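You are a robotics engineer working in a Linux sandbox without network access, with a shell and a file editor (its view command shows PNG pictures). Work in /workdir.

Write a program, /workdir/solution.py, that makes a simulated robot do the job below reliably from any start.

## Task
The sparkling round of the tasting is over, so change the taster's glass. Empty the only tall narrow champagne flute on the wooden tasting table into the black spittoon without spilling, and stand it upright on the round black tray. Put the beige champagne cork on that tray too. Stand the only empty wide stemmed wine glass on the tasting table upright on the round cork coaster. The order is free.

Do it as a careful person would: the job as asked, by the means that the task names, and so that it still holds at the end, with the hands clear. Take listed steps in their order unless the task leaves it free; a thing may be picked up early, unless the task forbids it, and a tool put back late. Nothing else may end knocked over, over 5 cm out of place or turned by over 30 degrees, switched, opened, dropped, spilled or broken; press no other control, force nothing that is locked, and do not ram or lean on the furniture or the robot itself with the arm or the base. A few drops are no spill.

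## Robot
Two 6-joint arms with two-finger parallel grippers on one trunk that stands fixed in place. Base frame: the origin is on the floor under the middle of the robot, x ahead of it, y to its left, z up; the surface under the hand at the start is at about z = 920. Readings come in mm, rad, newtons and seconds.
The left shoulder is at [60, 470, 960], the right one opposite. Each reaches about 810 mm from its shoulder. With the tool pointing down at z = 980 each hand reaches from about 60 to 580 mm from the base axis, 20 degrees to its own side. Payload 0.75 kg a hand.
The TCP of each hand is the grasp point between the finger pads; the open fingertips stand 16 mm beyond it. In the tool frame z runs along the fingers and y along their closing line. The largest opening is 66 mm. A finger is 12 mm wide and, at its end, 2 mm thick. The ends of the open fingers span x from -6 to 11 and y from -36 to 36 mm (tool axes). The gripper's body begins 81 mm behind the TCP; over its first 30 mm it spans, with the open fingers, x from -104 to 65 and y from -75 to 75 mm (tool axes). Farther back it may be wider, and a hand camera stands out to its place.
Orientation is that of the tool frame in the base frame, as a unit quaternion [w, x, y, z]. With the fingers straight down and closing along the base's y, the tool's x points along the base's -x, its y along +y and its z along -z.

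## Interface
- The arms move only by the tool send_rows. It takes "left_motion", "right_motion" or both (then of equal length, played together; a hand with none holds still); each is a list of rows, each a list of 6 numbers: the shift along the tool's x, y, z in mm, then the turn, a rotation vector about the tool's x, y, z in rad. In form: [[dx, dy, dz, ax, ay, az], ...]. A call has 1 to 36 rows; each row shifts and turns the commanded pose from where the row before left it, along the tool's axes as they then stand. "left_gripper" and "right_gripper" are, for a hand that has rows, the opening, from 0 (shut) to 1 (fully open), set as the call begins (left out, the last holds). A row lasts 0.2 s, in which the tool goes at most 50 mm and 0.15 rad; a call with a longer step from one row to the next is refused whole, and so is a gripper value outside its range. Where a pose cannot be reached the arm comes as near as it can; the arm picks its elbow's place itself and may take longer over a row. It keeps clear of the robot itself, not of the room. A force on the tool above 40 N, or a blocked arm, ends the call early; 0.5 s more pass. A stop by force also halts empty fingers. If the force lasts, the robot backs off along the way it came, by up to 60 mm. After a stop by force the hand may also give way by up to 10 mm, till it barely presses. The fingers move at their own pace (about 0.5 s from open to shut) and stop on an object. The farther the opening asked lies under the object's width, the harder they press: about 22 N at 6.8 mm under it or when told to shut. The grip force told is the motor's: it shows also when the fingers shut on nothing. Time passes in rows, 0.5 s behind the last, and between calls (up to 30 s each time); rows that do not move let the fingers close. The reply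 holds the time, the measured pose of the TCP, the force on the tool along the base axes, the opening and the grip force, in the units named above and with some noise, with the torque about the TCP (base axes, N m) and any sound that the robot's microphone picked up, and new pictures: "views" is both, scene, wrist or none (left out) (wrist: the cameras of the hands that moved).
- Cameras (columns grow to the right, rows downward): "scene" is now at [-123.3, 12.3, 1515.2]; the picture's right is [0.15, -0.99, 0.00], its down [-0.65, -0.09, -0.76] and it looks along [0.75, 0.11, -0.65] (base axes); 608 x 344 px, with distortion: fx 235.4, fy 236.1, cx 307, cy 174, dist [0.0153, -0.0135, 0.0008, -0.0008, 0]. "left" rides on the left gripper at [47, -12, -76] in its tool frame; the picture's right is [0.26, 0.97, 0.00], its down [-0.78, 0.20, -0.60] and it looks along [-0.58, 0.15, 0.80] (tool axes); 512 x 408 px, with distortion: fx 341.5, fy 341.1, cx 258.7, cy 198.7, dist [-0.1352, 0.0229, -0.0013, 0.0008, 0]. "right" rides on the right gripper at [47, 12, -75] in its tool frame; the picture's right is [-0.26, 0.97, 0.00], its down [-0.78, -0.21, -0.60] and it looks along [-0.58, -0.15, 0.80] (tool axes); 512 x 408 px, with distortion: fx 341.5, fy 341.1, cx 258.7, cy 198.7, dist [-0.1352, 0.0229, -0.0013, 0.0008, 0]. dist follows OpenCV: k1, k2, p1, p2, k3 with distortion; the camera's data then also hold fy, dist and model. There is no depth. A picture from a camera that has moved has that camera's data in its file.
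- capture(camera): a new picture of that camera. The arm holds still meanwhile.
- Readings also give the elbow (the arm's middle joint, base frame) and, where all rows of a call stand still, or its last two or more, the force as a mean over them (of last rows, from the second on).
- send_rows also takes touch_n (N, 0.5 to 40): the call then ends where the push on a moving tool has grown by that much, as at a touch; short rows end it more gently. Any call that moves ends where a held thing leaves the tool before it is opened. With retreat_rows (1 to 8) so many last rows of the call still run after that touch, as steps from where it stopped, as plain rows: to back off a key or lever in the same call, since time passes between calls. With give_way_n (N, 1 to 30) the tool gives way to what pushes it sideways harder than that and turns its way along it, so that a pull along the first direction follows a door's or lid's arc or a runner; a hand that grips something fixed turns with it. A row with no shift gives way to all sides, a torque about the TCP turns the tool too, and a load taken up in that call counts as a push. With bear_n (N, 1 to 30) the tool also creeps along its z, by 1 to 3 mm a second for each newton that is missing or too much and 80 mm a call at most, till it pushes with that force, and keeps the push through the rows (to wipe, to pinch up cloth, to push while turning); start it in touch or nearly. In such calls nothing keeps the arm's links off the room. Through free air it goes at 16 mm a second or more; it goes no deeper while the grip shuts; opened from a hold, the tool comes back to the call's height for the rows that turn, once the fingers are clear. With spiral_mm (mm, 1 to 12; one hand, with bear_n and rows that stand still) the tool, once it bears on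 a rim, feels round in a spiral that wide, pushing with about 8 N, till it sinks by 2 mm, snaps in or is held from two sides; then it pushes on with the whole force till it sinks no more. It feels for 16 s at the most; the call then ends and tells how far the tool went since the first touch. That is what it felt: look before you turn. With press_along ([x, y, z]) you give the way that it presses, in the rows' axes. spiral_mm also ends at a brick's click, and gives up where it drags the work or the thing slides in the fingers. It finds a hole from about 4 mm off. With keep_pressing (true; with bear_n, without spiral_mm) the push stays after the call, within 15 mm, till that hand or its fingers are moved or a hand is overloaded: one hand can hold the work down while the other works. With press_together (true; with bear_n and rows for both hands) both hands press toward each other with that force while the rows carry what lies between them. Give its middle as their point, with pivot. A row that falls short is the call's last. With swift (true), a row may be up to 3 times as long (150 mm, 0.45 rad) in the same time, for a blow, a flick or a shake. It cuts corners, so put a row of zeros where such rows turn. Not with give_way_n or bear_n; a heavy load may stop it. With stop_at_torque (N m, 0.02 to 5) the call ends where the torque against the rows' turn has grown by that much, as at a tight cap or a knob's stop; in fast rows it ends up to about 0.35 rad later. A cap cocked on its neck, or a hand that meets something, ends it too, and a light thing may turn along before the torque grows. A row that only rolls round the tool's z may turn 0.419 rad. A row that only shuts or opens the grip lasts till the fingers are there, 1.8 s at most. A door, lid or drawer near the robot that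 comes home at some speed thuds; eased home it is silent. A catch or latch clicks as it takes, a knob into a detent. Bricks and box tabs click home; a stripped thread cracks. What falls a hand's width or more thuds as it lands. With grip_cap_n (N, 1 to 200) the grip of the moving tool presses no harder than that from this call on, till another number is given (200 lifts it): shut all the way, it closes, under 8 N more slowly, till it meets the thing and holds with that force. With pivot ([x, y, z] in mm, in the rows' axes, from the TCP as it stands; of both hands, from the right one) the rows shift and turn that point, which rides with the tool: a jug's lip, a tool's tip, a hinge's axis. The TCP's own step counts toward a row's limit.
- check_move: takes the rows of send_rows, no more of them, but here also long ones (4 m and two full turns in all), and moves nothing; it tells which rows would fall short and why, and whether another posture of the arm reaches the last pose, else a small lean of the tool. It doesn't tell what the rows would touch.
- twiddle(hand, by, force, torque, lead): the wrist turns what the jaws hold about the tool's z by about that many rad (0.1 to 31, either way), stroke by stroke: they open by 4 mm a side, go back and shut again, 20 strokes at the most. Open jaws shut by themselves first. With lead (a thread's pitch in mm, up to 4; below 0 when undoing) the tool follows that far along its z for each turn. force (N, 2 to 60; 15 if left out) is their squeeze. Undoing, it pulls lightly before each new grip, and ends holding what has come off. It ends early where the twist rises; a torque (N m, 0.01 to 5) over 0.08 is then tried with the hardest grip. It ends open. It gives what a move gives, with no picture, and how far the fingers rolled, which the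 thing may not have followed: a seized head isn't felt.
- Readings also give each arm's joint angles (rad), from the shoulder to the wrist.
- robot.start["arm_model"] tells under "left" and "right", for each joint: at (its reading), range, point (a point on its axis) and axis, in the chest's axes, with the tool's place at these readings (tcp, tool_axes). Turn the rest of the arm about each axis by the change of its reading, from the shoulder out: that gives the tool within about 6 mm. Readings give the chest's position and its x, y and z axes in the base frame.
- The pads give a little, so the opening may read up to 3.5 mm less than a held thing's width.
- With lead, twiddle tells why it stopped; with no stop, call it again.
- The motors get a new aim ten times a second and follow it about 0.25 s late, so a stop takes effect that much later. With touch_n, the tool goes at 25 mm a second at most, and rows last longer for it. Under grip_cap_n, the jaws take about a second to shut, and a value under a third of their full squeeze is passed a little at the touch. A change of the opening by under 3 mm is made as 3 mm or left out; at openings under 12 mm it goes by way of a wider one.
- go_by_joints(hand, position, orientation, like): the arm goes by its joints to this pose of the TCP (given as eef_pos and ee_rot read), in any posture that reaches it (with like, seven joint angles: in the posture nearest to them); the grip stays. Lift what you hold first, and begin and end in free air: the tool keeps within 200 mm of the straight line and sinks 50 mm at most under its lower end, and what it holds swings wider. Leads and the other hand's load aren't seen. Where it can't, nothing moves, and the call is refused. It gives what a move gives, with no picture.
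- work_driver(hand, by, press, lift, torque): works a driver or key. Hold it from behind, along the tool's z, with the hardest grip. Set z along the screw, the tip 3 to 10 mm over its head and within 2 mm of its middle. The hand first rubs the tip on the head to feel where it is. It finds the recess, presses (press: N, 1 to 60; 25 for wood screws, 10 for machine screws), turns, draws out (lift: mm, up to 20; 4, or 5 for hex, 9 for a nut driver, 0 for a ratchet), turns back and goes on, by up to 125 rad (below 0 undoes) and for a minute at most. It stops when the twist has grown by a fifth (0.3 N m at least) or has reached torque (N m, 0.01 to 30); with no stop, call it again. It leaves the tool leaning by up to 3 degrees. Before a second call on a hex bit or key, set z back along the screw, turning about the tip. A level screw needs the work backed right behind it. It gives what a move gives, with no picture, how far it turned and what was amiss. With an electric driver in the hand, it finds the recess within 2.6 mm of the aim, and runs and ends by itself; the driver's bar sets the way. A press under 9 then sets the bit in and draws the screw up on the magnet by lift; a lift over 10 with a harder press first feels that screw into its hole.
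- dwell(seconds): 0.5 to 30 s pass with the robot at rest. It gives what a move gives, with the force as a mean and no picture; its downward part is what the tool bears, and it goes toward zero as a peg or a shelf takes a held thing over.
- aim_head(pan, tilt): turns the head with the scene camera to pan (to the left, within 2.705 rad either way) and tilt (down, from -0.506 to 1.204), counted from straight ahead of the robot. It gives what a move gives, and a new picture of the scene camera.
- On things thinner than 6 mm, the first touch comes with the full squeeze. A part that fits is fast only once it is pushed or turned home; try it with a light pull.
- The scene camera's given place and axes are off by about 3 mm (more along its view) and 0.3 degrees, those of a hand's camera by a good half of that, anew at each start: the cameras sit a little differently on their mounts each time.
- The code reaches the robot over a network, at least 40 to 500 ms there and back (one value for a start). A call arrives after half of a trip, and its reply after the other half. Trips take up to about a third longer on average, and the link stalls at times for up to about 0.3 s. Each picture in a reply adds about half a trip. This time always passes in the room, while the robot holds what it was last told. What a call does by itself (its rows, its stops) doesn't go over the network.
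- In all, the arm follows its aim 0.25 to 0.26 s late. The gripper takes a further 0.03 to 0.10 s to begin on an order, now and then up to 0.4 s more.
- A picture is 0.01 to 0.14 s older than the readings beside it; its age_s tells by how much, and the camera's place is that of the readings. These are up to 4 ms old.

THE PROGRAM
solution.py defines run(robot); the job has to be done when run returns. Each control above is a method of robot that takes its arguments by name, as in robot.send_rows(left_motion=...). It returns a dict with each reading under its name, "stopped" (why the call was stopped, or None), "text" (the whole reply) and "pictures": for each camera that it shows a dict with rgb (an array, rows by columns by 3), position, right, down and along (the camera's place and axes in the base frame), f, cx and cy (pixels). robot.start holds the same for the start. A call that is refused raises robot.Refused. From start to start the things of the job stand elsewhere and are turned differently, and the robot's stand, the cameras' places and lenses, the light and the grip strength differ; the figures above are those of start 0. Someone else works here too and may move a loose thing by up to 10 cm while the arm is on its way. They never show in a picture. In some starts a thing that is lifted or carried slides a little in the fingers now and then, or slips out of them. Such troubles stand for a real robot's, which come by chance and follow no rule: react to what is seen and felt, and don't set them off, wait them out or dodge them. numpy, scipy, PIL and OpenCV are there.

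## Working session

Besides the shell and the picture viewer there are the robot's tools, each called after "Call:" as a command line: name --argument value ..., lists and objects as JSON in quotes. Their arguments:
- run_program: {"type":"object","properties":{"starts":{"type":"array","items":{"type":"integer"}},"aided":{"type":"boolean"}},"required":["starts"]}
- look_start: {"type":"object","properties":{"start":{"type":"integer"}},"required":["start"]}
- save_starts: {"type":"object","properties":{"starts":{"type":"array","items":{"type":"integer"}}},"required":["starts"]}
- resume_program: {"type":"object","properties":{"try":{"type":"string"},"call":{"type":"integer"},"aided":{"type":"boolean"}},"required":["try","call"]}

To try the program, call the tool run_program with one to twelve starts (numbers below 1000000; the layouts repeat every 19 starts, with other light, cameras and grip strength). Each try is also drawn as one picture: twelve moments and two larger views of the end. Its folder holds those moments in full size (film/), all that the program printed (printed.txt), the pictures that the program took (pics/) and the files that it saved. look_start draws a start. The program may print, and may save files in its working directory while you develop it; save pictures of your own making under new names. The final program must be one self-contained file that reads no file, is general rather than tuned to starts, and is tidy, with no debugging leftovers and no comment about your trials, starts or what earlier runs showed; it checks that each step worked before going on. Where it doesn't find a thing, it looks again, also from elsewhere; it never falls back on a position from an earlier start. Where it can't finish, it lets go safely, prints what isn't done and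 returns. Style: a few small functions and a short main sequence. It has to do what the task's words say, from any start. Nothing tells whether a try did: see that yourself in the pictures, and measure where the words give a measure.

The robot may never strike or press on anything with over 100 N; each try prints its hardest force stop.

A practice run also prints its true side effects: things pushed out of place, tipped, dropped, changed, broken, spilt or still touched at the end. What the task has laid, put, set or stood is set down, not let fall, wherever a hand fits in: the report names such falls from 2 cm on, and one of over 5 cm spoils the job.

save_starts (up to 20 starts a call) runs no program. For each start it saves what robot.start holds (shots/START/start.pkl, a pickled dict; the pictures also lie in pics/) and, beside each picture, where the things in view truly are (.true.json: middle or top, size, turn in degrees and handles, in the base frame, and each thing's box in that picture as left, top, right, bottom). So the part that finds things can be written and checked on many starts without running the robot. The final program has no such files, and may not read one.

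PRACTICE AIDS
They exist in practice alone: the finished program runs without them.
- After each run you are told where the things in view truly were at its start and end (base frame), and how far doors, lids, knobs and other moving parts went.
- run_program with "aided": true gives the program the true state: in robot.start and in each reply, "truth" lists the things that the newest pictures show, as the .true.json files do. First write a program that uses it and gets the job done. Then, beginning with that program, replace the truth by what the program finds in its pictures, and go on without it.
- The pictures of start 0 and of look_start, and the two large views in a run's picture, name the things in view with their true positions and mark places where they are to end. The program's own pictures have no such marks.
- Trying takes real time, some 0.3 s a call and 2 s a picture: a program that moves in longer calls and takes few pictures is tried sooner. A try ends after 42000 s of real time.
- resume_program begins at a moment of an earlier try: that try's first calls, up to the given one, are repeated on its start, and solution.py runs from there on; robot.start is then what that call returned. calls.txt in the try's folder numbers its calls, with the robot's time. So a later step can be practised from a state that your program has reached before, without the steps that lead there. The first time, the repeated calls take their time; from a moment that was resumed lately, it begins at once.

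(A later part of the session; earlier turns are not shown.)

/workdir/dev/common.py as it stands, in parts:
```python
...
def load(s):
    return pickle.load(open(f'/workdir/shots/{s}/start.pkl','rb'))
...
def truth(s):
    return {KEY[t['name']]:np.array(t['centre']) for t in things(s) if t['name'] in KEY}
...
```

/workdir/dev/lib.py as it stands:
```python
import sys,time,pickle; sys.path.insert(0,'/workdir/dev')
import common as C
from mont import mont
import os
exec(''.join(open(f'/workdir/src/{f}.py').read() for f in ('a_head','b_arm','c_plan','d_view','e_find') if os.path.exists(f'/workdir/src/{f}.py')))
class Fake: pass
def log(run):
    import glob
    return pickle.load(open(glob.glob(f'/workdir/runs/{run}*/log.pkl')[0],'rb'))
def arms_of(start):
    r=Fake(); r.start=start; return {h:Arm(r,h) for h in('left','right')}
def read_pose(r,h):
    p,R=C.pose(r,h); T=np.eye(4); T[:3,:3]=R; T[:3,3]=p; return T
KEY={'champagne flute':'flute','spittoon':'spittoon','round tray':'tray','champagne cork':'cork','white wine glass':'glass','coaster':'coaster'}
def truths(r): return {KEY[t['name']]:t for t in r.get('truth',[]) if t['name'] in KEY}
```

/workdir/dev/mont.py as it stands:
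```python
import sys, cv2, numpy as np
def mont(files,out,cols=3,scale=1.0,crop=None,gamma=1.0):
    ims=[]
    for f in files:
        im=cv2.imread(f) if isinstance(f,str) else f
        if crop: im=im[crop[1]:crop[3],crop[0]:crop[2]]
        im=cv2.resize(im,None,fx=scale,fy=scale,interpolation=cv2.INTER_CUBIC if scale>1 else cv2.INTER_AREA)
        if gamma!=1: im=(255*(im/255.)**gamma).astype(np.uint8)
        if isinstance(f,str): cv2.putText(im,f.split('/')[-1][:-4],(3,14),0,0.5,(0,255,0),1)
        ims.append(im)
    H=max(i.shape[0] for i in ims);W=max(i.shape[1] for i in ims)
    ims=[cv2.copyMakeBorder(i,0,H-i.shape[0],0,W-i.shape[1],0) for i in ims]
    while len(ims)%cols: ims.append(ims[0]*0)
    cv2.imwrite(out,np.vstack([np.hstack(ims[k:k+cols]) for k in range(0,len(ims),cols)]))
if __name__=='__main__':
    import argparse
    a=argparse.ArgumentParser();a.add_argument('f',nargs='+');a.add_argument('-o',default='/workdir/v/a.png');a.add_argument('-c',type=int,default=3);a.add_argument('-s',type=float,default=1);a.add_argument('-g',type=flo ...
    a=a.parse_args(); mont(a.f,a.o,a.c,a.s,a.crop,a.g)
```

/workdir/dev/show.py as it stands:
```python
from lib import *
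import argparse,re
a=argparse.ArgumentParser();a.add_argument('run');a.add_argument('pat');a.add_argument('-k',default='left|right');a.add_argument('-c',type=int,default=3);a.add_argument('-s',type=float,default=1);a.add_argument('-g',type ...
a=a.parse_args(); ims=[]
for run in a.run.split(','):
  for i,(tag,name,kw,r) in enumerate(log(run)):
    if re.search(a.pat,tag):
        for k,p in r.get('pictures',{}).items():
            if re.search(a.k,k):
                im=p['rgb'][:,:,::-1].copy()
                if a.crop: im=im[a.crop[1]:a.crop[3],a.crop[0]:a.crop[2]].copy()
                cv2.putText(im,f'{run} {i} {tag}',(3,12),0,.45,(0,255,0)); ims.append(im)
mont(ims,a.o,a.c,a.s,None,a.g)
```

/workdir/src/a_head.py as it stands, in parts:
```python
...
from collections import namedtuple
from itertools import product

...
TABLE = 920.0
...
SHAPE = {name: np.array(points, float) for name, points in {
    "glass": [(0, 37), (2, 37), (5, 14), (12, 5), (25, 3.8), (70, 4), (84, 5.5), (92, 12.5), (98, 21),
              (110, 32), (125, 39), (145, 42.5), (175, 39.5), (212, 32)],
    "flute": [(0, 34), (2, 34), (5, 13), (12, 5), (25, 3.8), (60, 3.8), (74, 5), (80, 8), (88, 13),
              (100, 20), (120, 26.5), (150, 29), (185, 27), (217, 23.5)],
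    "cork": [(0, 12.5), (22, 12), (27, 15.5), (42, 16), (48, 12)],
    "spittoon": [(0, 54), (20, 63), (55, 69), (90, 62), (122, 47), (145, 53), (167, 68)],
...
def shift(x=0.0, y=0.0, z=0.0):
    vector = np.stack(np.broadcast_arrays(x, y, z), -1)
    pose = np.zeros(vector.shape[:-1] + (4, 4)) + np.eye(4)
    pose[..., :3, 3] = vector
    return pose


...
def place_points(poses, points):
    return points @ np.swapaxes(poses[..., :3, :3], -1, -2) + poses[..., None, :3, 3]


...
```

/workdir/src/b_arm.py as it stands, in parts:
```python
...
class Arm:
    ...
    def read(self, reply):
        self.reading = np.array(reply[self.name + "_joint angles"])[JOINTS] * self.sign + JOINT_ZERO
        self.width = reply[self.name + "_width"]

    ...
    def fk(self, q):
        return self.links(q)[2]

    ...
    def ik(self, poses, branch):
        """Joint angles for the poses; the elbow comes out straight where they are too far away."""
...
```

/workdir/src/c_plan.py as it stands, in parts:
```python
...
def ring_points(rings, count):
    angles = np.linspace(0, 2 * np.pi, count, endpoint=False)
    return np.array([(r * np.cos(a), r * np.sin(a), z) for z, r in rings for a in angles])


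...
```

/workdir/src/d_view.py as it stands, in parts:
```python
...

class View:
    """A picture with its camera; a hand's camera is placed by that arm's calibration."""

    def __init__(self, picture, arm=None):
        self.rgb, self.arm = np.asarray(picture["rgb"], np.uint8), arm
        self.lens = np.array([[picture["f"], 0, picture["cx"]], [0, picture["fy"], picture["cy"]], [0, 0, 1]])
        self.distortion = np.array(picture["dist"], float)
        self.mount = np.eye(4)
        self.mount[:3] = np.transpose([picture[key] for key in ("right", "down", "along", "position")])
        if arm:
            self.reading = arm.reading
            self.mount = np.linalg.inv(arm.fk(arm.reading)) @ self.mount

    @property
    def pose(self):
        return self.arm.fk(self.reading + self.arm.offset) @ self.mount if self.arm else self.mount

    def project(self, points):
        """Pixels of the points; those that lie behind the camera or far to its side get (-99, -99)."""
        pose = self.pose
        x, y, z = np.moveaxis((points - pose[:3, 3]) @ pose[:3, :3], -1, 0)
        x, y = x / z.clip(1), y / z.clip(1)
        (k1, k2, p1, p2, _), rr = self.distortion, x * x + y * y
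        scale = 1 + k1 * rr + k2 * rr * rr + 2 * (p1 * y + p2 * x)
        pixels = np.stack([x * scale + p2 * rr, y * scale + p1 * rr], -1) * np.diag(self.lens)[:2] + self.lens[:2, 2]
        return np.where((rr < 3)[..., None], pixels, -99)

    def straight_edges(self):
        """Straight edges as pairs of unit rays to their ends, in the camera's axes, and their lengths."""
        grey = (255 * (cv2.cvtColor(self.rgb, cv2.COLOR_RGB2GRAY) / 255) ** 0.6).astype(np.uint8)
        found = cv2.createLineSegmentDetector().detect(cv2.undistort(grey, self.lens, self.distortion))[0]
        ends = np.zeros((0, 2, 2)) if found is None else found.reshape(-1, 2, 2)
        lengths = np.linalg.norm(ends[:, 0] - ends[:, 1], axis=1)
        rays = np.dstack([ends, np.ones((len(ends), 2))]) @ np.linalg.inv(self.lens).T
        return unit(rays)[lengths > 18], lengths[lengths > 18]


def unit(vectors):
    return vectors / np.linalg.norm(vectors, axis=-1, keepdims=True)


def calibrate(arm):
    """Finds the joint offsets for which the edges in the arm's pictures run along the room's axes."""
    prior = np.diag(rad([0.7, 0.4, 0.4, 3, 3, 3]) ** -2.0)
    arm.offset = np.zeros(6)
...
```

View /workdir/v/a.png

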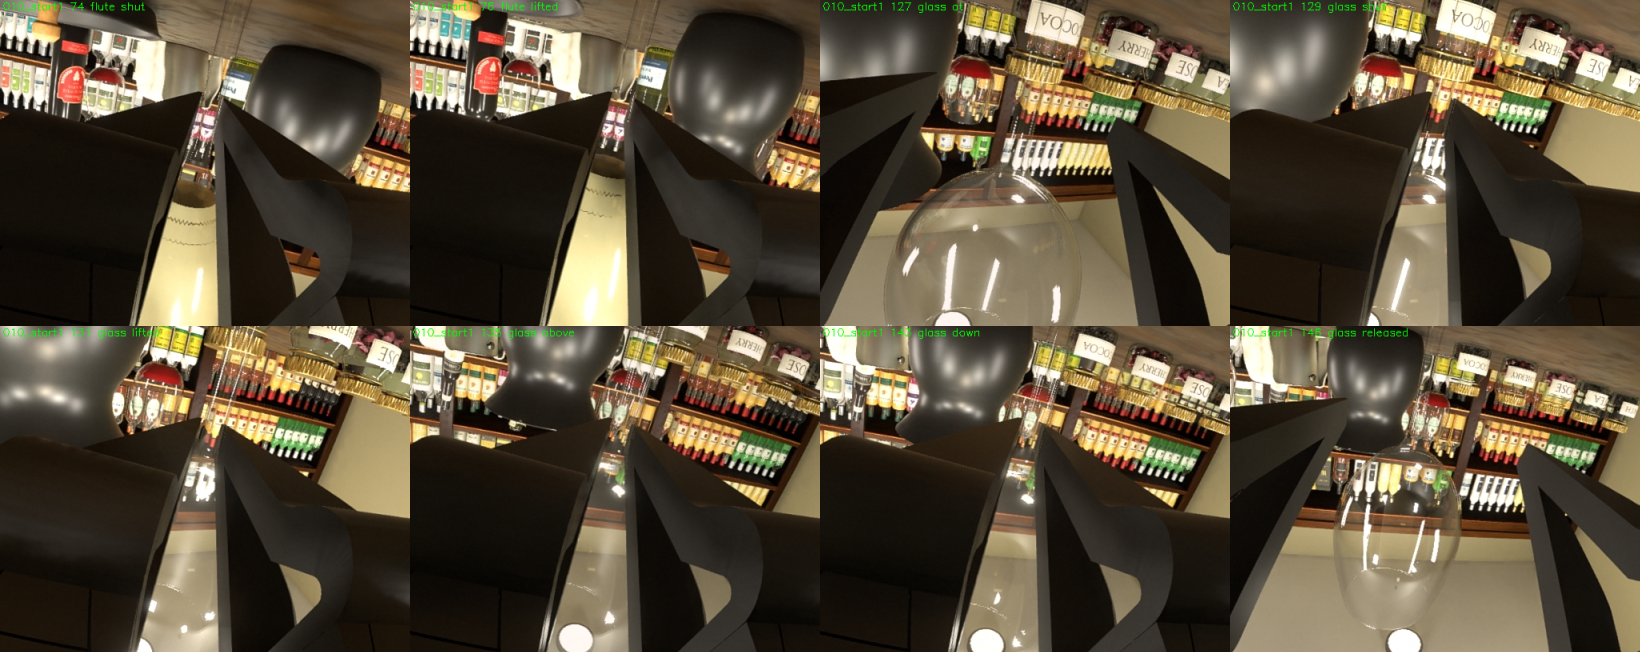

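```bash
cd /workdir; cat > dev/servo.py <<'E'
from lib import *
from scipy.optimize import least_squares
def series(run,h):
    L=log(run); a=arms_of(L[0][3])[h]; T=a.aim.copy(); out=[]; b=1
    for i,(tag,name,kw,r) in enumerate(L):
        if h+'_motion' in kw:
            Ts=[]
            for row in kw[h+'_motion']:
                S=shift(*row[:3]); S[:3,:3]=Rotation.from_rotvec(row[3:]).as_matrix(); T=T@S; Ts.append(T)
            a.read(r); out.append((i,tag,a.ik(np.array(Ts),a.branch),a.reading.copy(),r[h+'_width']))
    return a,out
if __name__=='__main__':
  for run,h in (('010_start1','left'),('010_start1','right'),('010_start2','left'),('010_start3','left'),('010_start3','right'),('010_start4','left')):
    a,S=series(run,h)
    q=np.array([s[3] for s in S]); c=np.array([s[2][-1] for s in S]); n=np.array([len(s[2]) for s in S])
    dq=np.diff(q,axis=0); e=(q-c)[1:]; q=q[1:]; n=n[1:]
    txt=f'{run} {h}'
    for j in range(6):
        last=np.array([s[2][-1,j]-s[2][max(-4,-len(s[2])),j] if len(s[2])>4 else 0 for s in S])[1:]
        for lab,k in (('long',(n>4)&(np.abs(dq[:,j])>0.02)&(last*dq[:,j]>0)),('short',(n==3)&(np.abs(dq[:,j])>0.0025))):
            if k.sum()<5: txt+=f'\n   j{j} {lab} -'; continue
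            A=np.c_[np.sign(dq[k,j]),np.ones(k.sum()),np.cos(q[k,1]),np.cos(q[k,1]+q[k,2])][:,:[2,4,4,2,2,2][j]]
            x=least_squares(lambda x:A@x-e[k,j]*1e3,np.zeros(A.shape[1]),loss='soft_l1').x
            txt+=('\n' if lab=='long' else '')+f'   j{j} {lab} n{k.sum()} {x.round(1)} mad {np.median(np.abs(A@x-e[k,j]*1e3)):.1f}'
    print(txt)
  a,S=series('010_start1','right')
  for p,s in zip(S,S[1:]):
    if 43<=s[0]<=55: print(s[0],len(s[2]),'dcmd',((s[2][-1]-p[2][-1])*1e3).round(),'dq',((s[3]-p[3])*1e3).round(),'e',((s[3]-s[2][-1])*1e3).round())
E
python dev/servo.py
```

```text
010_start1 left
   j0 long n23 [-0.9  1. ] mad 2.7   j0 short n19 [-2.6  2.4] mad 3.5
   j1 long n26 [-16.4  -1.3  20.   13.2] mad 3.5   j1 short n14 [-17.8  -3.4  15.4  20.5] mad 2.2
   j2 long n29 [ -6.7  26.8  -1.2 -25.9] mad 2.3   j2 short n17 [ -7.2   2.4 -10.8   3.4] mad 1.8
   j3 long n31 [-2.1  3.6] mad 5.9   j3 short n26 [-3.   2.8] mad 5.0
   j4 long n29 [-2.9 -0.6] mad 3.3   j4 short n25 [-2.6  1.1] mad 2.0
   j5 long n27 [-4.6 -2.1] mad 3.1   j5 short n23 [-1.2  4.9] mad 3.4
010_start1 right
   j0 long n11 [4.6 8.7] mad 4.2   j0 short n15 [-2.4  0.8] mad 0.8
   j1 long n13 [-14.2  69.1  29.9 -69.6] mad 2.8   j1 short n7 [ 481.4 -600.1    7.8  122.1] mad 1.4
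   j2 long n15 [ -6.6 -62.3 -13.5  67.9] mad 2.6   j2 short n14 [ -5.2 113.2 -44.  -89.4] mad 2.1
   j3 long n12 [ 2.9 -8.9] mad 2.1   j3 short n13 [-2.  -4.6] mad 4.5
   j4 long n15 [-0.8  5.4] mad 2.8   j4 short n15 [-3.6  7.4] mad 2.8
   j5 long n14 [-0.8  2.4] mad 4.1   j5 short n14 [-2.4 -1.6] mad 3.2
010_start2 left
   j0 long n29 [-0.5 -0.5] mad 3.1   j0 short n30 [-2.9  0.9] mad 2.8
   j1 long n36 [-19.5  -2.3  23.1  15.9] mad 3.8   j1 short n22 [-16.   -8.1  16.4  22.5] mad 1.3
   j2 long n41 [ -6.3  15.2  -6.4 -16.3] mad 3.3   j2 short n30 [ -4.2  16.4  -6.5 -19. ] mad 6.1
   j3 long n42 [-0.2  3.3] mad 7.8   j3 short n36 [-1.3  6.4] mad 3.3
   j4 long n36 [-2.4  1.4] mad 4.5   j4 short n37 [-4.7  2.3] mad 4.4
   j5 long n43 [-0.4  3.1] mad 5.8   j5 short n45 [-1.2  2.8] mad 3.7
010_start3 left
   j0 long n10 [-1.4  0.7] mad 2.3   j0 short n11 [-2.2  4.1] mad 1.0
   j1 long n15 [-12.9  -4.5  23.6  17.2] mad 1.8   j1 short n11 [-14.7  18.5  67.9 -28. ] mad 2.6
   j2 long n13 [ -7.8  14.    2.8 -11.9] mad 2.8   j2 short n6 [ -6.3  23.   -6.9 -19.8] mad 1.9
   j3 long n14 [0.1 3.7] mad 2.5   j3 short n16 [-0.5  5.6] mad 3.2
   j4 long n13 [-3.6  2.6] mad 1.2   j4 short n8 [-5.4  2.4] mad 1.2
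   j5 long n14 [-3.5 -1.7] mad 2.6   j5 short n15 [-3.8  0.2] mad 3.6
010_start3 right
   j0 long n22 [0.6 1.3] mad 4.2   j0 short n27 [-2.6 -2.9] mad 1.0
   j1 long n28 [-19.1  -6.6  23.3  20.5] mad 3.6   j1 short n21 [-16.5 -14.9   9.9  31.6] mad 1.9
   j2 long n31 [ -9.3  37.4   7.6 -48.2] mad 2.7   j2 short n26 [-8.4  1.7  7.8 -9.5] mad 2.7
   j3 long n28 [-1.4 -1.6] mad 4.8   j3 short n35 [-2.3  0.3] mad 3.7
   j4 long n27 [-3.   3.6] mad 4.7   j4 short n28 [-3.2  2. ] mad 3.5
   j5 long n30 [-3.9 -5.6] mad 4.3   j5 short n33 [-3.8 -7.4] mad 3.7
010_start4 left
   j0 long n26 [-1.1 -0.3] mad 3.3   j0 short n41 [-2.7  1.6] mad 1.7
   j1 long n39 [-15.9 -23.3  23.7  31.8] mad 3.7   j1 short n23 [-17.1 -30.3   6.6  42.8] mad 1.3
   j2 long n42 [ -7.2  17.7  -2.3 -19.2] mad 4.8   j2 short n34 [ -8.1  12.3  -1.  -12.3] mad 4.3
   j3 long n44 [-1.  11.5] mad 5.2   j3 short n40 [-4.9 11. ] mad 6.5
   j4 long n43 [-2.5  3.5] mad 6.0   j4 short n43 [-2.1  4.8] mad 4.0
   j5 long n39 [-4.9 -3.8] mad 6.0   j5 short n50 [-2.7 -1.9] mad 6.2
43 5 dcmd [ 15.   9. 104. -30. -92.  44.] dq [ 11.  16.  94. -32. -89.  47.] e [  0.  12. -13.  -8.  10.   0.]
45 1 dcmd [0. 0. 0. 0. 0. 0.] dq [ 0.  0.  4.  0. -2.  0.] e [ 0. 12. -9. -8.  8.  0.]
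46 5 dcmd [-16.  17.  68.  -8. -69.  21.] dq [-14.   5.  71.  -7. -73.  21.] e [ 3. -0. -7. -7.  5.  1.]
47 3 dcmd [ 18.   5. -23.  -1.  18.  -2.] dq [ 14.  12. -24.  -1.  26.   0.] e [-1.  7. -8. -6. 13.  2.]
48 3 dcmd [-16. -33.  33.  -0. -32.  -2.] dq [-13.   0.  28.   1. -32.  -5.] e [  2.  40. -14.  -5.  13.  -1.]
49 3 dcmd [ 17.  -7. -27.  -1.  24.   7.] dq [ 11.  -2. -14.   4.  18.   0.] e [-3. 46. -1.  0.  7. -8.]
50 3 dcmd [-14.  -2.  34. -11. -34.  13.] dq [ -9.   0.  14.  -7. -23.  10.] e [  2.  48. -21.   4.  18. -11.]
51 3 dcmd [15. -0. 10. -7. -8.  7.] dq [ 11.  -2.  17. -18. -16.  20.] e [ -1.  46. -14.  -7.  10.   3.]
52 3 dcmd [-16.  27.   1.  20.  -0. -21.] dq [-13.  -1.   5.  25.   0. -27.] e [  2.  18. -10.  -2.  10.  -3.]
53 3 dcmd [ 17.   9.   1. -31.  -7.  34.] dq [ 11.   0.   0. -28.  -3.  27.] e [ -4.   9. -11.   1.  14. -10.]
54 3 dcmd [-14.   5. -11.  22.   1. -20.] dq [ -7.   0.  -3.  16.   0. -13.] e [ 4.  4. -3. -6. 12. -3.]
55 1 dcmd [0. 0. 0. 0. 0. 0.] dq [ 0.  1. -4.  1.  0. -1.] e [ 4.  5. -7. -5. 12. -4.]
```

```bash
cd /workdir; python dev/show.py 010_start1,010_start3,010_start4 look -s 0.62 -c 6
```

```text
(no output)
```

View /workdir/v/a.png

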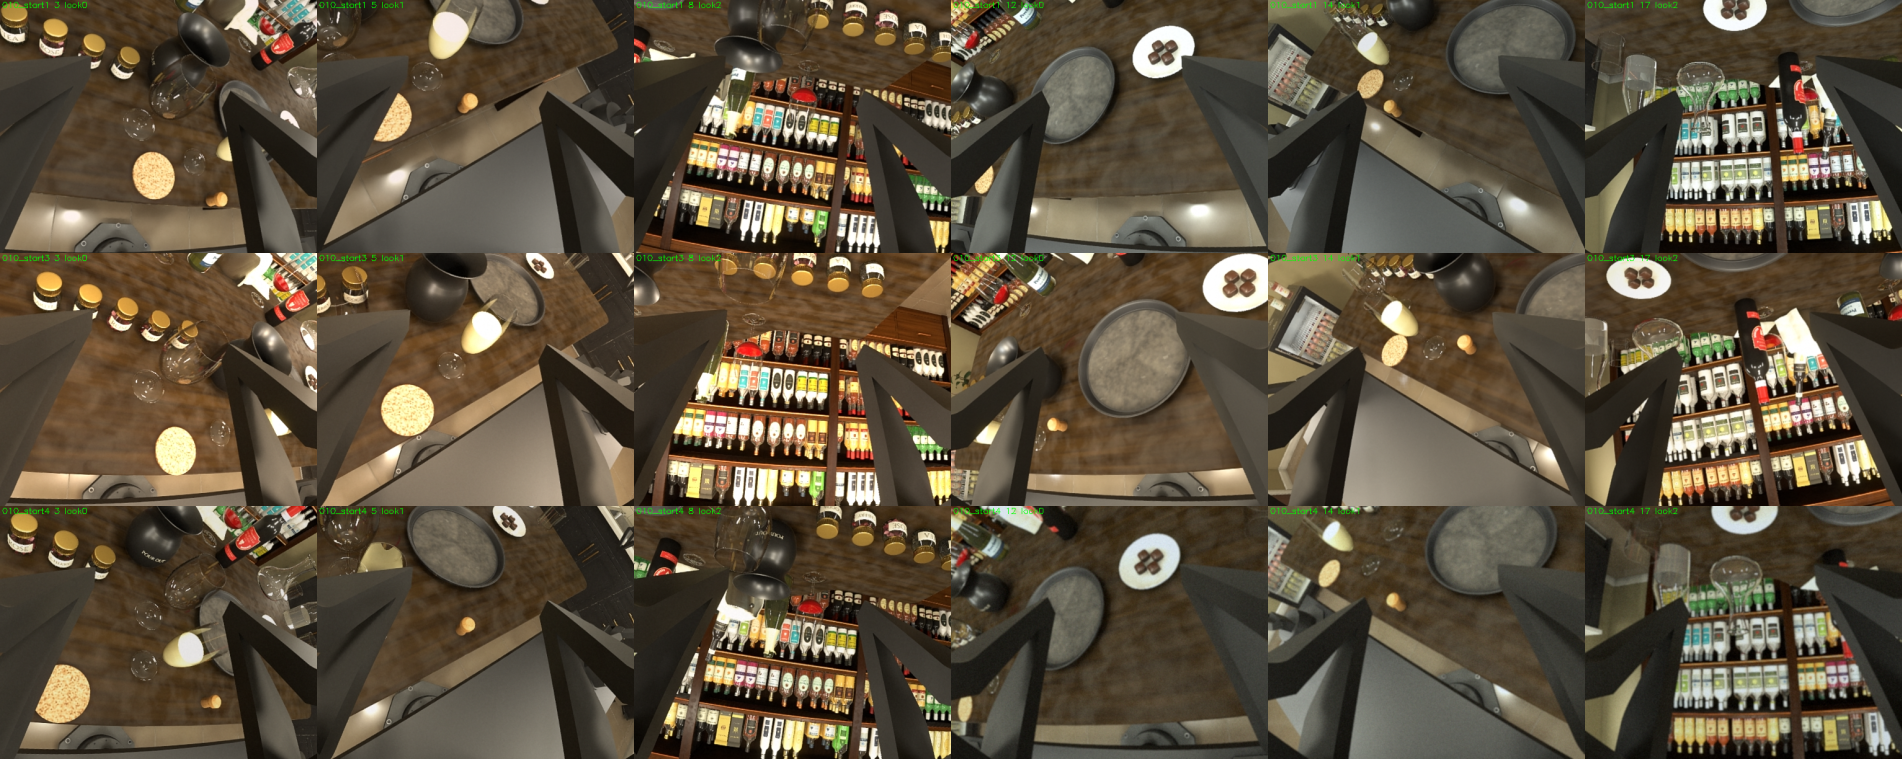

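```bash
cd /workdir; cat > /tmp/t.py <<'E'
import sys; sys.path.insert(0,'/workdir/dev')
from lib import *
import collections
def feats(v):
    f=np.log(cv2.GaussianBlur(v.rgb.astype(np.float32),(0,0),.7)+6)
    return np.dstack([f.mean(2),f[...,0]-f[...,2],f[...,1]-(f[...,0]+f[...,2])/2])
def at(F,v,P):
    uv=v.project(P).round().astype(int); k=(uv>=0).all(1)&(uv<F.shape[1::-1]).all(1); return F[uv[k,1],uv[k,0]]
S=collections.defaultdict(list)
for s in range(59):
    v=View(C.load(s)['pictures']['scene']); t=C.truth(s); F=feats(v)
    G=np.array([(x,y,920.) for x in range(270,600,10) for y in range(-400,400,10)])
    T=at(F,v,G); m=np.median(T,0); S['table'].append(m); S['tablemad'].append(np.median(np.abs(T-m),0))
    for n,k,z,r in (('coaster','coaster',6,30),('cork','cork',30,6),('wine','flute',130,10),('tray','tray',4,90),('trayrim','tray',20,140),('spit','spit',70,35),('spittop','spit',150,35)):
        S[n].append(np.median(at(F,v,ring_points([(z,r),(z,r/2 if n!='trayrim' else r)],16)+[*t[k][:2],920]),0)-m)
for n,a in S.items(): print(n,np.percentile(a,[0,10,50,90,100],axis=0).T.round(2).tolist())
E
python /tmp/t.py; python - <<'E'
import sys; sys.path.insert(0,'/workdir/dev')
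from lib import *
ims=[]
for run,i in (('010_start1',3),('010_start3',5),('010_start4',12)):
    L=log(run); r=L[i][3]; h=list(r['pictures'])[0]; ims.append(r['pictures'][h]['rgb'][:,:,::-1])
L=log('010_start2')
for tag,n,kw,r in L:
    if tag in('cork standoff','cork near','cork lifted') and r.get('pictures'): ims.append(list(r['pictures'].values())[0]['rgb'][:,:,::-1])
mont(ims,'/workdir/v/a.png',3,1.2)
E
```

```text
table [[3.09, 4.03, 4.14, 4.28, 4.36], [0.41, 0.49, 0.6, 0.67, 0.76], [0.03, 0.06, 0.08, 0.09, 0.11]]
tablemad [[0.12, 0.13, 0.18, 0.2, 0.24], [0.09, 0.1, 0.14, 0.17, 0.21], [0.02, 0.02, 0.02, 0.03, 0.03]]
coaster [[1.02, 1.1, 1.14, 1.2, 1.3], [-0.41, -0.2, -0.04, 0.04, 0.08], [0.03, 0.03, 0.04, 0.07, 0.09]]
cork [[0.79, 0.91, 1.08, 1.15, 1.19], [-0.15, -0.04, 0.14, 0.27, 0.38], [0.07, 0.07, 0.08, 0.1, 0.14]]
wine [[1.2, 1.26, 1.37, 1.42, 1.49], [-0.7, -0.59, -0.47, -0.36, -0.32], [-0.08, -0.07, -0.02, 0.03, 0.05]]
tray [[0.45, 0.49, 0.57, 0.59, 0.62], [-0.42, -0.41, -0.37, -0.34, -0.33], [-0.04, -0.04, -0.03, -0.02, -0.02]]
trayrim [[-0.22, -0.07, 0.04, 0.17, 0.28], [-0.45, -0.43, -0.41, -0.38, -0.32], [-0.06, -0.05, -0.04, -0.04, -0.03]]
spit [[0.08, 0.17, 0.31, 0.54, 0.73], [-0.52, -0.48, -0.43, -0.36, -0.32], [-0.06, -0.05, -0.04, -0.02, -0.01]]
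spittop [[-0.8, -0.71, -0.51, -0.38, -0.2], [-0.54, -0.44, -0.41, -0.37, -0.32], [-0.06, -0.04, -0.03, -0.02, -0.01]]
```

View /workdir/v/a.png

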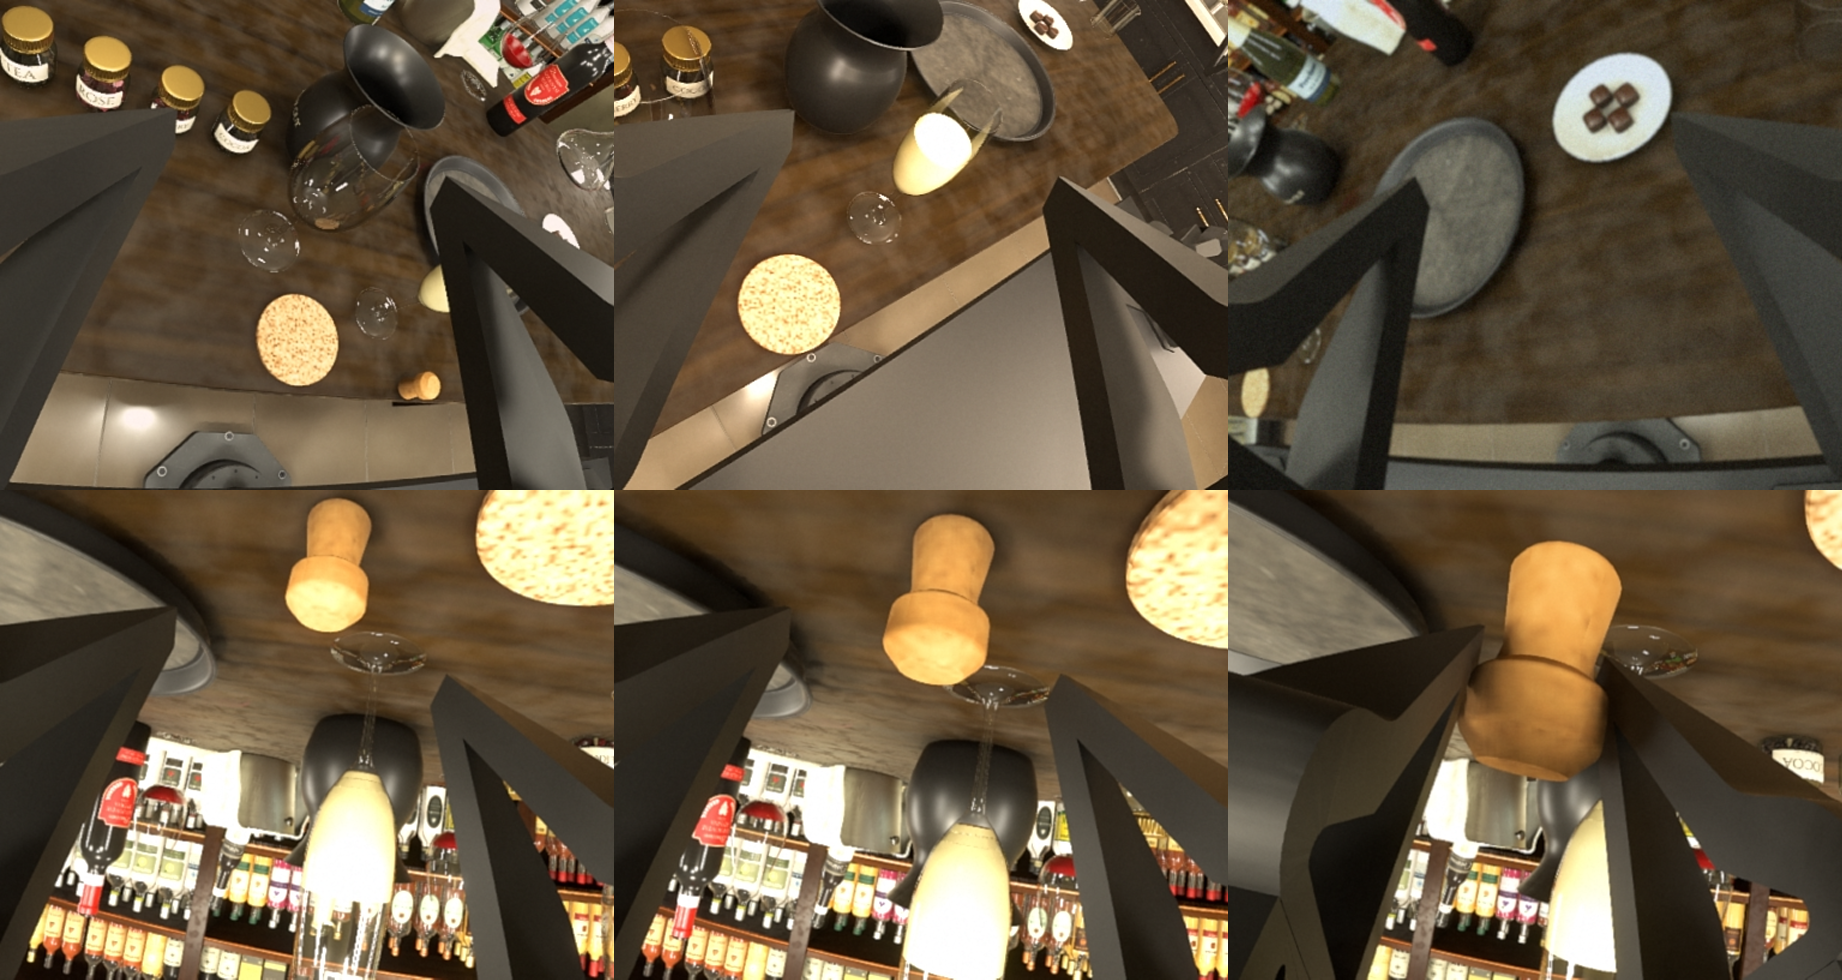

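```bash
cd /workdir/src; python - <<'E'
s=open('d_view.py').read()
old=s[s.index('class View'):s.index('    @property')]
new='''class View:
    """A picture with its camera; a hand's camera is placed by that arm's calibration."""

    def __init__(self, picture, arm=None, hiding=()):
        self.rgb, self.arm = np.asarray(picture["rgb"], np.uint8), arm
        self.lens = np.array([[picture["f"], 0, picture["cx"]], [0, picture["fy"], picture["cy"]], [0, 0, 1]])
        self.distortion = np.array(picture["dist"], float)
        self.mount = np.eye(4)
        self.mount[:3] = np.transpose([picture[key] for key in ("right", "down", "along", "position")])
        self.clear = np.ones(self.rgb.shape[:2], np.uint8)
        if arm:
            self.reading = arm.reading
            self.mount = np.linalg.inv(arm.fk(arm.reading)) @ self.mount
            self.clear[self.fingers(arm.width)] = 0
        for points in hiding:
            pixels = self.project(points)
            if (pixels[:, 0] != UNSEEN).any():
                cv2.fillConvexPoly(self.clear, cv2.convexHull(pixels[pixels[:, 0] != UNSEEN].astype(np.int32)), 0)
        self.clear = cv2.erode(self.clear, np.ones((7, 7)))

'''
s=s.replace(old,new)
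s=s.replace('''Pixels of the points; those that lie behind the camera or far to its side get (-99, -99).''','''Pixels of the points; UNSEEN for those that lie behind the camera or far to its side.''').replace('pixels, -99)','''pixels, UNSEEN)

    def rays(self, pixels):
        """Unit rays through the pixels, in the camera's axes."""
        flat = cv2.undistortPoints(np.array(pixels, float).reshape(-1, 1, 2), self.lens, self.distortion)[:, 0]
        return unit(np.c_[flat, np.ones(len(flat))]).reshape(np.shape(pixels)[:-1] + (3,))

    def fingers(self, width):
        """Mask of the pixels that show the camera's own hand."""
        rays = self.rays(np.dstack(np.indices(self.clear.shape)[::-1])) @ self.mount[:3, :3].T
        mask = np.zeros(self.clear.shape, bool)
        for x in (22, 12, -8):
            _, y, z = np.moveaxis(self.mount[:3, 3] + rays * (x - self.mount[0, 3]) / rays[..., :1].clip(max=-1e-3), -1, 0)
            mask |= (z < (18 if x < 20 else -25)) & (np.abs(y) > width / 2 - 1) & (np.abs(y) < width / 2 + 22 - z)
        return mask

    def sample(self, image, pixels):
        flat = pixels.reshape(len(pixels), -1, 2).astype(np.float32)
        return cv2.remap(image, flat, None, cv2.INTER_LINEAR).reshape(pixels.shape[:-1] + image.shape[2:])

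    @cached_property
    def edges(self):
        """Per pixel the cosine and sine of twice the edge's direction, weak edges fading to zero."""
        image = cv2.GaussianBlur((255 * (self.rgb / 255) ** 0.7).astype(np.float32), (0, 0), 0.6)
        gx, gy = cv2.Scharr(image, -1, 1, 0) / 32, cv2.Scharr(image, -1, 0, 1) / 32
        xx, yy, xy = (cv2.GaussianBlur(part.mean(2), (0, 0), 1.0) for part in (gx * gx, gy * gy, gx * gy))
        return np.dstack([yy - xx, -2 * xy]) / (xx + yy + 1.5 ** 2)[..., None]

    @cached_property
    def tones(self):
        """Per pixel log brightness, warmth and greenness against the table's; None if no table is seen."""
        r, g, b = np.log(cv2.GaussianBlur(self.rgb.astype(np.float32), (0, 0), 0.7) + 6).transpose(2, 0, 1)
        tones = np.dstack([(r + g + b) / 3, r - b, g - (r + b) / 2])
        pixels = self.project(grid((450, 0, TABLE), (180, 450, 0), 10))
        table = self.sample(tones, pixels)[self.sample(self.clear, pixels) > 0]
        return tones - np.median(table, 0) if len(table) > 100 else None''')
old=s[s.index('        found = cv2.createLine'):s.index('def unit')]
s=s.replace(old,'''        found = cv2.createLineSegmentDetector().detect(cv2.undistort(grey, self.lens, self.distortion))[0]
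        ends = np.zeros((1, 2, 2)) if found is None else found.reshape(-1, 2, 2)
        lengths = np.linalg.norm(ends[:, 0] - ends[:, 1], axis=1)
        rays = unit(np.dstack([ends, np.ones((len(ends), 2))]) @ np.linalg.inv(self.lens).T)
        keep = (lengths > 18) & (self.sample(self.clear, self.project(place_points(self.pose, 99 * rays.sum(1)))) > 0)
        return rays[keep], lengths[keep]


def grid(centre, spans, step):
    axes = [c + np.arange(-(span // step), span // step + 1) * step for c, span in zip(centre, spans)]
    return np.stack(np.meshgrid(*axes, indexing="ij"), -1).reshape(-1, 3)


''').replace('class View:','UNSEEN = -999\n\n\nclass View:')
open('d_view.py','w').write(s)
s=open('a_head.py').read()
s=s.replace('from itertools','from functools import cached_property\nfrom itertools')
s=s.replace('[(0, 12.5), (22, 12), (27, 15.5), (42, 16), (48, 12)]','[(0, 13.5), (28, 11.5), (30, 16), (43, 16), (48, 11)]')
open('a_head.py','w').write(s)
E
cat > e_find.py <<'E'
# ---------------------------------------------------------------- finding the things

# What a thing shows: heights of its side outline and of its round edges, points (height, radius)
# of its body, and the bounds of the body's brightness, warmth and greenness against the table.
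Look = namedtuple("Look", "sides rings body low high")
LOOKS = {
    "glass": Look(np.r_[20:80:15, 92:210:9], (1, 212), [(110, 8), (125, 15)], (-9, -9, -0.25), (9, 9, 9)),
    "flute": Look(np.r_[25:70:20, 88:215:9], (1, 217), [(112, 10), (135, 14)], (0.7, -1, -0.25), (9, -0.05, 0.25)),
    "cork": Look(np.r_[3:27:5, 32:44:4], (0, 44), [(12, 4), (36, 7)], (0.5, -0.45, -0.02), (9, 0.7, 0.3)),
    "spittoon": Look(np.r_[5:165:10], (167,), [(40, 40), (80, 40), (150, 35)], (-9, -9, -0.13), (1.0, -0.18, 0.03)),
    "tray": Look(np.r_[:0], (24,), [(4, 50), (4, 105)], (0.15, -0.75, -0.12), (1.0, -0.18, 0.03)),
    "coaster": Look(np.r_[:0], (4,), [(6, 15), (6, 40)], (0.6, -0.65, -0.03), (9, 0.4, 0.25)),
}


def outline(name, poses, eye):
    """Points of a thing's outline as seen from the eye, and points a little farther along it."""
    look, shape = LOOKS[name], SHAPE[name]
    x, y, z = np.einsum("nji,nj->in", poses[:, :3, :3], eye - poses[:, :3, 3])[..., None]
    around = np.linspace(0, 2 * np.pi, 24, endpoint=False)
    both = []
    for nudge in (-0.5, 0.5):
        heights = look.sides + 3 * nudge
        radii = np.interp(heights, *shape.T)
        slopes = (np.interp(heights + 5, *shape.T) - np.interp(heights - 5, *shape.T)) / 10 * (name != "cork")
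        grazing = np.arccos(((radii - slopes * (heights - z)) / np.hypot(x, y)).clip(-1, 1))
        angles = np.arctan2(y, x) + np.hstack([grazing, -grazing, 0 * x + np.tile(around + nudge / 9, len(look.rings))])
        heights = np.r_[heights, heights, np.repeat(look.rings, len(around))]
        radii = np.interp(heights, *shape.T)
        both.append(place_points(poses, np.dstack([radii * np.cos(angles), radii * np.sin(angles), heights + 0 * angles])))
    return both


def colour_match(view, name, poses):
    """The share of the thing's visible body that has its colour."""
    look = LOOKS[name]
    if view.tones is None:
        return np.ones(len(poses))
    pixels = view.project(place_points(poses, ring_points(look.body, 6)))
    tones, seen = view.sample(view.tones, pixels), view.sample(view.clear, pixels)
    return (((tones > look.low) & (tones < look.high)).all(-1) * seen).sum(1).clip(0.01) / seen.sum(1).clip(0.01)


def evidence(view, name, poses, coloured=True):
    """For each pose: about 0.3 to 0.8 if the thing shows there, below 0 if not, 0 if the place is hidden."""
    poses = poses.astype(np.float32)
    colour = colour_match(view, name, poses) if coloured else np.ones(len(poses))
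    scores = np.full(len(poses), -0.15)
    likely = np.flatnonzero(colour > 0.4)
    for part in np.array_split(likely, 1 + len(likely) // 1000) if len(likely) else []:
        a, b = (view.project(points) for points in outline(name, poses[part], view.pose[:3, 3]))
        (u, v), middle = np.moveaxis(b - a, -1, 0), (a + b) / 2
        edges = view.sample(view.edges, middle)
        along = (edges[..., 0] * (u * u - v * v) + edges[..., 1] * 2 * u * v) / (u * u + v * v + 1e-9)
        scores[part] = ((along.clip(0) ** 3 * colour[part, None] - 0.15) * view.sample(view.clear, middle)).mean(1)
    return scores


def best_place(view, name, centre, spans, step, coloured=True):
    """(evidence, foot point) of the best fit near a point, searched from coarse to fine."""
    while True:
        points = grid(centre, spans, step)
        scores = evidence(view, name, shift(*points.T), coloured)
        centre = points[scores.argmax()]
        if step < 1:
            return scores.max(), centre
        spans, step = np.minimum(spans, step), step / 3


E
cd ..; cat > /tmp/t.py <<'E'
import sys; sys.path.insert(0,'/workdir/dev')
from lib import *
import collections
G=grid((470,0,920),(260,560,0),5); R=collections.defaultdict(list); t0=time.time()
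for s in range(0,59):
    v=View(C.load(s)['pictures']['scene']); t=C.truth(s); t['spittoon']=t['spit']
    for n in SHAPE:
        sc=evidence(v,n,shift(*G.T)); d=np.linalg.norm(G[:,:2]-t[n][:2],axis=1)
        if n=='glass': sc[np.linalg.norm(G[:,:2]-t['flute'][:2],axis=1)<60]=-1
        k=np.where(d<15,sc,-1).argmax(); q,p=best_place(v,n,G[k],(5,5,0),1.5); o=np.where(d>30,sc,-1).argmax()
        R[n].append((sc[k],q,sc[o],sc[k]-sc[o],*(p[:2]-t[n][:2])))
        if sc[k]-sc[o]<0.05: print(s,n,'%.2f %.2f'%(sc[k],sc[o]),G[o],t[n])
print(time.time()-t0)
for n,a in R.items(): print(n,np.percentile(a,[0,10,50,90,100],axis=0).T.round(2).tolist())
E
python /tmp/t.py
```

```text
0 glass -0.05 0.09 [515 175 920] [ 487.  303. 1026.]
1 glass -0.00 0.09 [500 185 920] [ 459.  271. 1026.]
2 glass -0.01 0.06 [ 345 -205  920] [ 424.  407. 1026.]
2 spittoon 0.06 0.06 [345   0 920] [ 635.  204. 1003.]
3 glass 0.00 0.09 [695  60 920] [ 425.  258. 1026.]
4 glass -0.03 0.06 [ 680 -215  920] [ 495.  214. 1026.]
4 spittoon -0.01 0.02 [455 -25 920] [ 687.  243. 1003.]
5 glass 0.01 0.10 [450 100 920] [ 430.  283. 1026.]
6 glass -0.01 0.04 [ 520 -100  920] [ 373.  140. 1026.]
7 glass -0.01 0.05 [645 130 920] [ 431.  289. 1026.]
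7 spittoon 0.03 0.02 [ 440 -170  920] [ 598.  128. 1003.]
8 glass -0.02 0.17 [210 110 920] [ 408.  395. 1026.]
9 glass 0.01 0.06 [ 475 -145  920] [ 448.   68. 1026.]
10 glass 0.01 0.13 [225 175 920] [ 363.  390. 1026.]
11 glass 0.07 0.12 [360  60 920] [ 384.  343. 1026.]
12 glass -0.03 0.06 [ 355 -245  920] [ 412.  386. 1026.]
12 spittoon 0.05 0.05 [630 155 920] [ 598.  156. 1003.]
13 glass -0.00 0.07 [ 360 -320  920] [ 382.  249. 1026.]
14 glass -0.04 0.07 [655 200 920] [ 452.  413. 1026.]
15 glass -0.03 0.06 [ 700 -410  920] [ 519.  325. 1026.]
16 glass -0.02 0.07 [ 685 -215  920] [ 450.  346. 1026.]
16 spittoon 0.05 0.02 [420  35 920] [ 643.  266. 1003.]
17 glass -0.01 0.06 [470 215 920] [ 419.  312. 1026.]
18 glass 0.07 0.05 [ 730 -135  920] [ 429.  106. 1026.]
19 glass -0.07 0.09 [575 195 920] [ 487.  303. 1026.]
19 spittoon 0.08 0.03 [670 210 920] [ 641.  201. 1003.]
20 glass 0.06 0.10 [500 175 920] [ 459.  271. 1026.]
21 glass -0.03 0.04 [ 355 -210  920] [ 424.  407. 1026.]
21 spittoon 0.04 0.05 [355   0 920] [ 635.  204. 1003.]
22 glass -0.02 0.09 [695  60 920] [ 425.  258. 1026.]
23 glass -0.02 0.05 [ 345 -105  920] [ 495.  214. 1026.]
23 spittoon 0.01 0.01 [ 445 -110  920] [ 687.  243. 1003.]
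24 glass 0.01 0.10 [445 105 920] [ 430.  283. 1026.]
25 glass 0.01 0.04 [520 -95 920] [ 373.  140. 1026.]
26 glass 0.00 0.09 [635 135 920] [ 431.  289. 1026.]
26 spittoon 0.05 0.01 [ 445 -165  920] [ 598.  128. 1003.]
27 glass -0.01 0.16 [210 110 920] [ 408.  395. 1026.]
28 glass -0.03 0.08 [ 730 -185  920] [ 448.   68. 1026.]
29 glass -0.04 0.13 [230 180 920] [ 363.  390. 1026.]
29 spittoon 0.06 0.03 [680 240 920] [ 641.  234. 1003.]
30 glass 0.06 0.10 [365  65 920] [ 384.  343. 1026.]
31 glass -0.05 0.08 [ 555 -540  920] [ 412.  386. 1026.]
32 glass 0.02 0.04 [ 360 -325  920] [ 382.  249. 1026.]
33 glass -0.04 0.09 [645 205 920] [ 452.  413. 1026.]
34 glass -0.06 0.06 [505 140 920] [ 519.  325. 1026.]
35 glass -0.00 0.05 [ 680 -515  920] [ 450.  346. 1026.]
36 glass -0.02 0.04 [480 215 920] [ 419.  312. 1026.]
37 glass 0.03 0.06 [ 520 -100  920] [ 429.  106. 1026.]
37 flute 0.16 0.12 [ 470 -125  920] [ 440. -124. 1028.]
38 glass -0.07 0.12 [585 190 920] [ 487.  303. 1026.]
39 glass -0.01 0.06 [460 175 920] [ 459.  271. 1026.]
40 glass -0.01 0.07 [ 515 -515  920] [ 424.  407. 1026.]
40 spittoon 0.06 0.06 [360   0 920] [ 635.  204. 1003.]
41 glass -0.00 0.06 [695  55 920] [ 425.  258. 1026.]
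42 glass 0.01 0.06 [ 680 -150  920] [ 495.  214. 1026.]
42 spittoon 0.03 0.00 [470 -10 920] [ 687.  243. 1003.]
43 glass 0.01 0.08 [480 105 920] [ 430.  283. 1026.]
44 glass -0.02 0.06 [ 215 -100  920] [ 373.  140. 1026.]
44 spittoon -0.01 0.03 [ 595 -115  920] [ 565. -109. 1003.]
45 glass -0.02 0.08 [650 135 920] [ 431.  289. 1026.]
45 spittoon -0.02 -0.01 [ 475 -200  920] [ 598.  128. 1003.]
46 glass -0.00 0.19 [215 110 920] [ 408.  395. 1026.]
47 glass -0.01 0.08 [ 685 -505  920] [ 448.   68. 1026.]
47 spittoon 0.14 0.13 [ 610 -165  920] [ 579. -156. 1003.]
48 glass -0.01 0.13 [225 185 920] [ 363.  390. 1026.]
49 glass 0.02 0.10 [360  65 920] [ 384.  343. 1026.]
50 glass -0.03 0.08 [630 140 920] [ 412.  386. 1026.]
51 glass 0.03 0.09 [720  55 920] [ 382.  249. 1026.]
52 glass -0.06 0.06 [645 190 920] [ 452.  413. 1026.]
53 glass -0.03 0.07 [ 385 -240  920] [ 519.  325. 1026.]
54 glass -0.03 0.05 [ 565 -470  920] [ 450.  346. 1026.]
54 spittoon 0.02 0.01 [415 -60 920] [ 643.  266. 1003.]
55 glass 0.05 0.07 [465 225 920] [ 419.  312. 1026.]
56 glass 0.07 0.06 [ 420 -245  920] [ 429.  106. 1026.]
56 flute 0.16 0.14 [ 470 -120  920] [ 440. -124. 1028.]
56 spittoon 0.08 0.14 [ 655 -125  920] [ 622. -128. 1003.]
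57 glass -0.05 0.09 [600 195 920] [ 487.  303. 1026.]
57 spittoon 0.08 0.04 [675 205 920] [ 641.  201. 1003.]
58 glass 0.01 0.07 [495 165 920] [ 459.  271. 1026.]
36.85883569717407
glass [[-0.07, -0.05, -0.01, 0.03, 0.07], [-0.07, -0.04, -0.0, 0.04, 0.08], [0.04, 0.05, 0.07, 0.12, 0.19], [-0.19, -0.15, -0.08, -0.03, 0.01], [-16.0, -4.6, 5.0, 13.3, 18.0], [-7.5, -2.1, 4.0, 10.6, 18.0]]
flute [[0.12, 0.15, 0.18, 0.24, 0.28], [0.13, 0.15, 0.19, 0.24, 0.29], [-0.02, 0.01, 0.05, 0.11, 0.14], [0.02, 0.08, 0.13, 0.2, 0.23], [-12.5, -4.2, -0.5, 8.5, 16.0], [-7.0, -3.6, 1.0, 4.5, 7.5]]
cork [[0.22, 0.27, 0.32, 0.36, 0.4], [0.24, 0.29, 0.33, 0.38, 0.4], [0.01, 0.02, 0.04, 0.05, 0.07], [0.17, 0.22, 0.28, 0.33, 0.37], [-6.0, -3.1, 1.0, 6.5, 11.0], [-6.5, -3.6, 1.5, 4.5, 8.5]]
spittoon [[-0.02, 0.03, 0.11, 0.17, 0.22], [-0.01, 0.04, 0.12, 0.18, 0.24], [-0.01, 0.0, 0.03, 0.06, 0.14], [-0.06, -0.0, 0.08, 0.14, 0.2], [-12.0, -2.2, 5.5, 14.2, 17.0], [-7.5, -2.6, 1.5, 7.0, 9.0]]
tray [[0.53, 0.6, 0.65, 0.68, 0.71], [0.53, 0.62, 0.66, 0.69, 0.71], [0.18, 0.22, 0.26, 0.3, 0.46], [0.18, 0.3, 0.39, 0.45, 0.47], [-8.0, -4.1, 2.5, 9.1, 19.5], [-8.5, -4.6, 1.5, 4.6, 10.0]]
coaster [[0.73, 0.74, 0.76, 0.77, 0.78], [0.74, 0.75, 0.77, 0.78, 0.79], [-0.06, -0.04, -0.0, 0.04, 0.1], [0.65, 0.7, 0.76, 0.81, 0.82], [-4.0, -1.5, 2.5, 8.7, 12.0], [-6.0, -2.6, 2.0, 6.2, 9.0]]
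```

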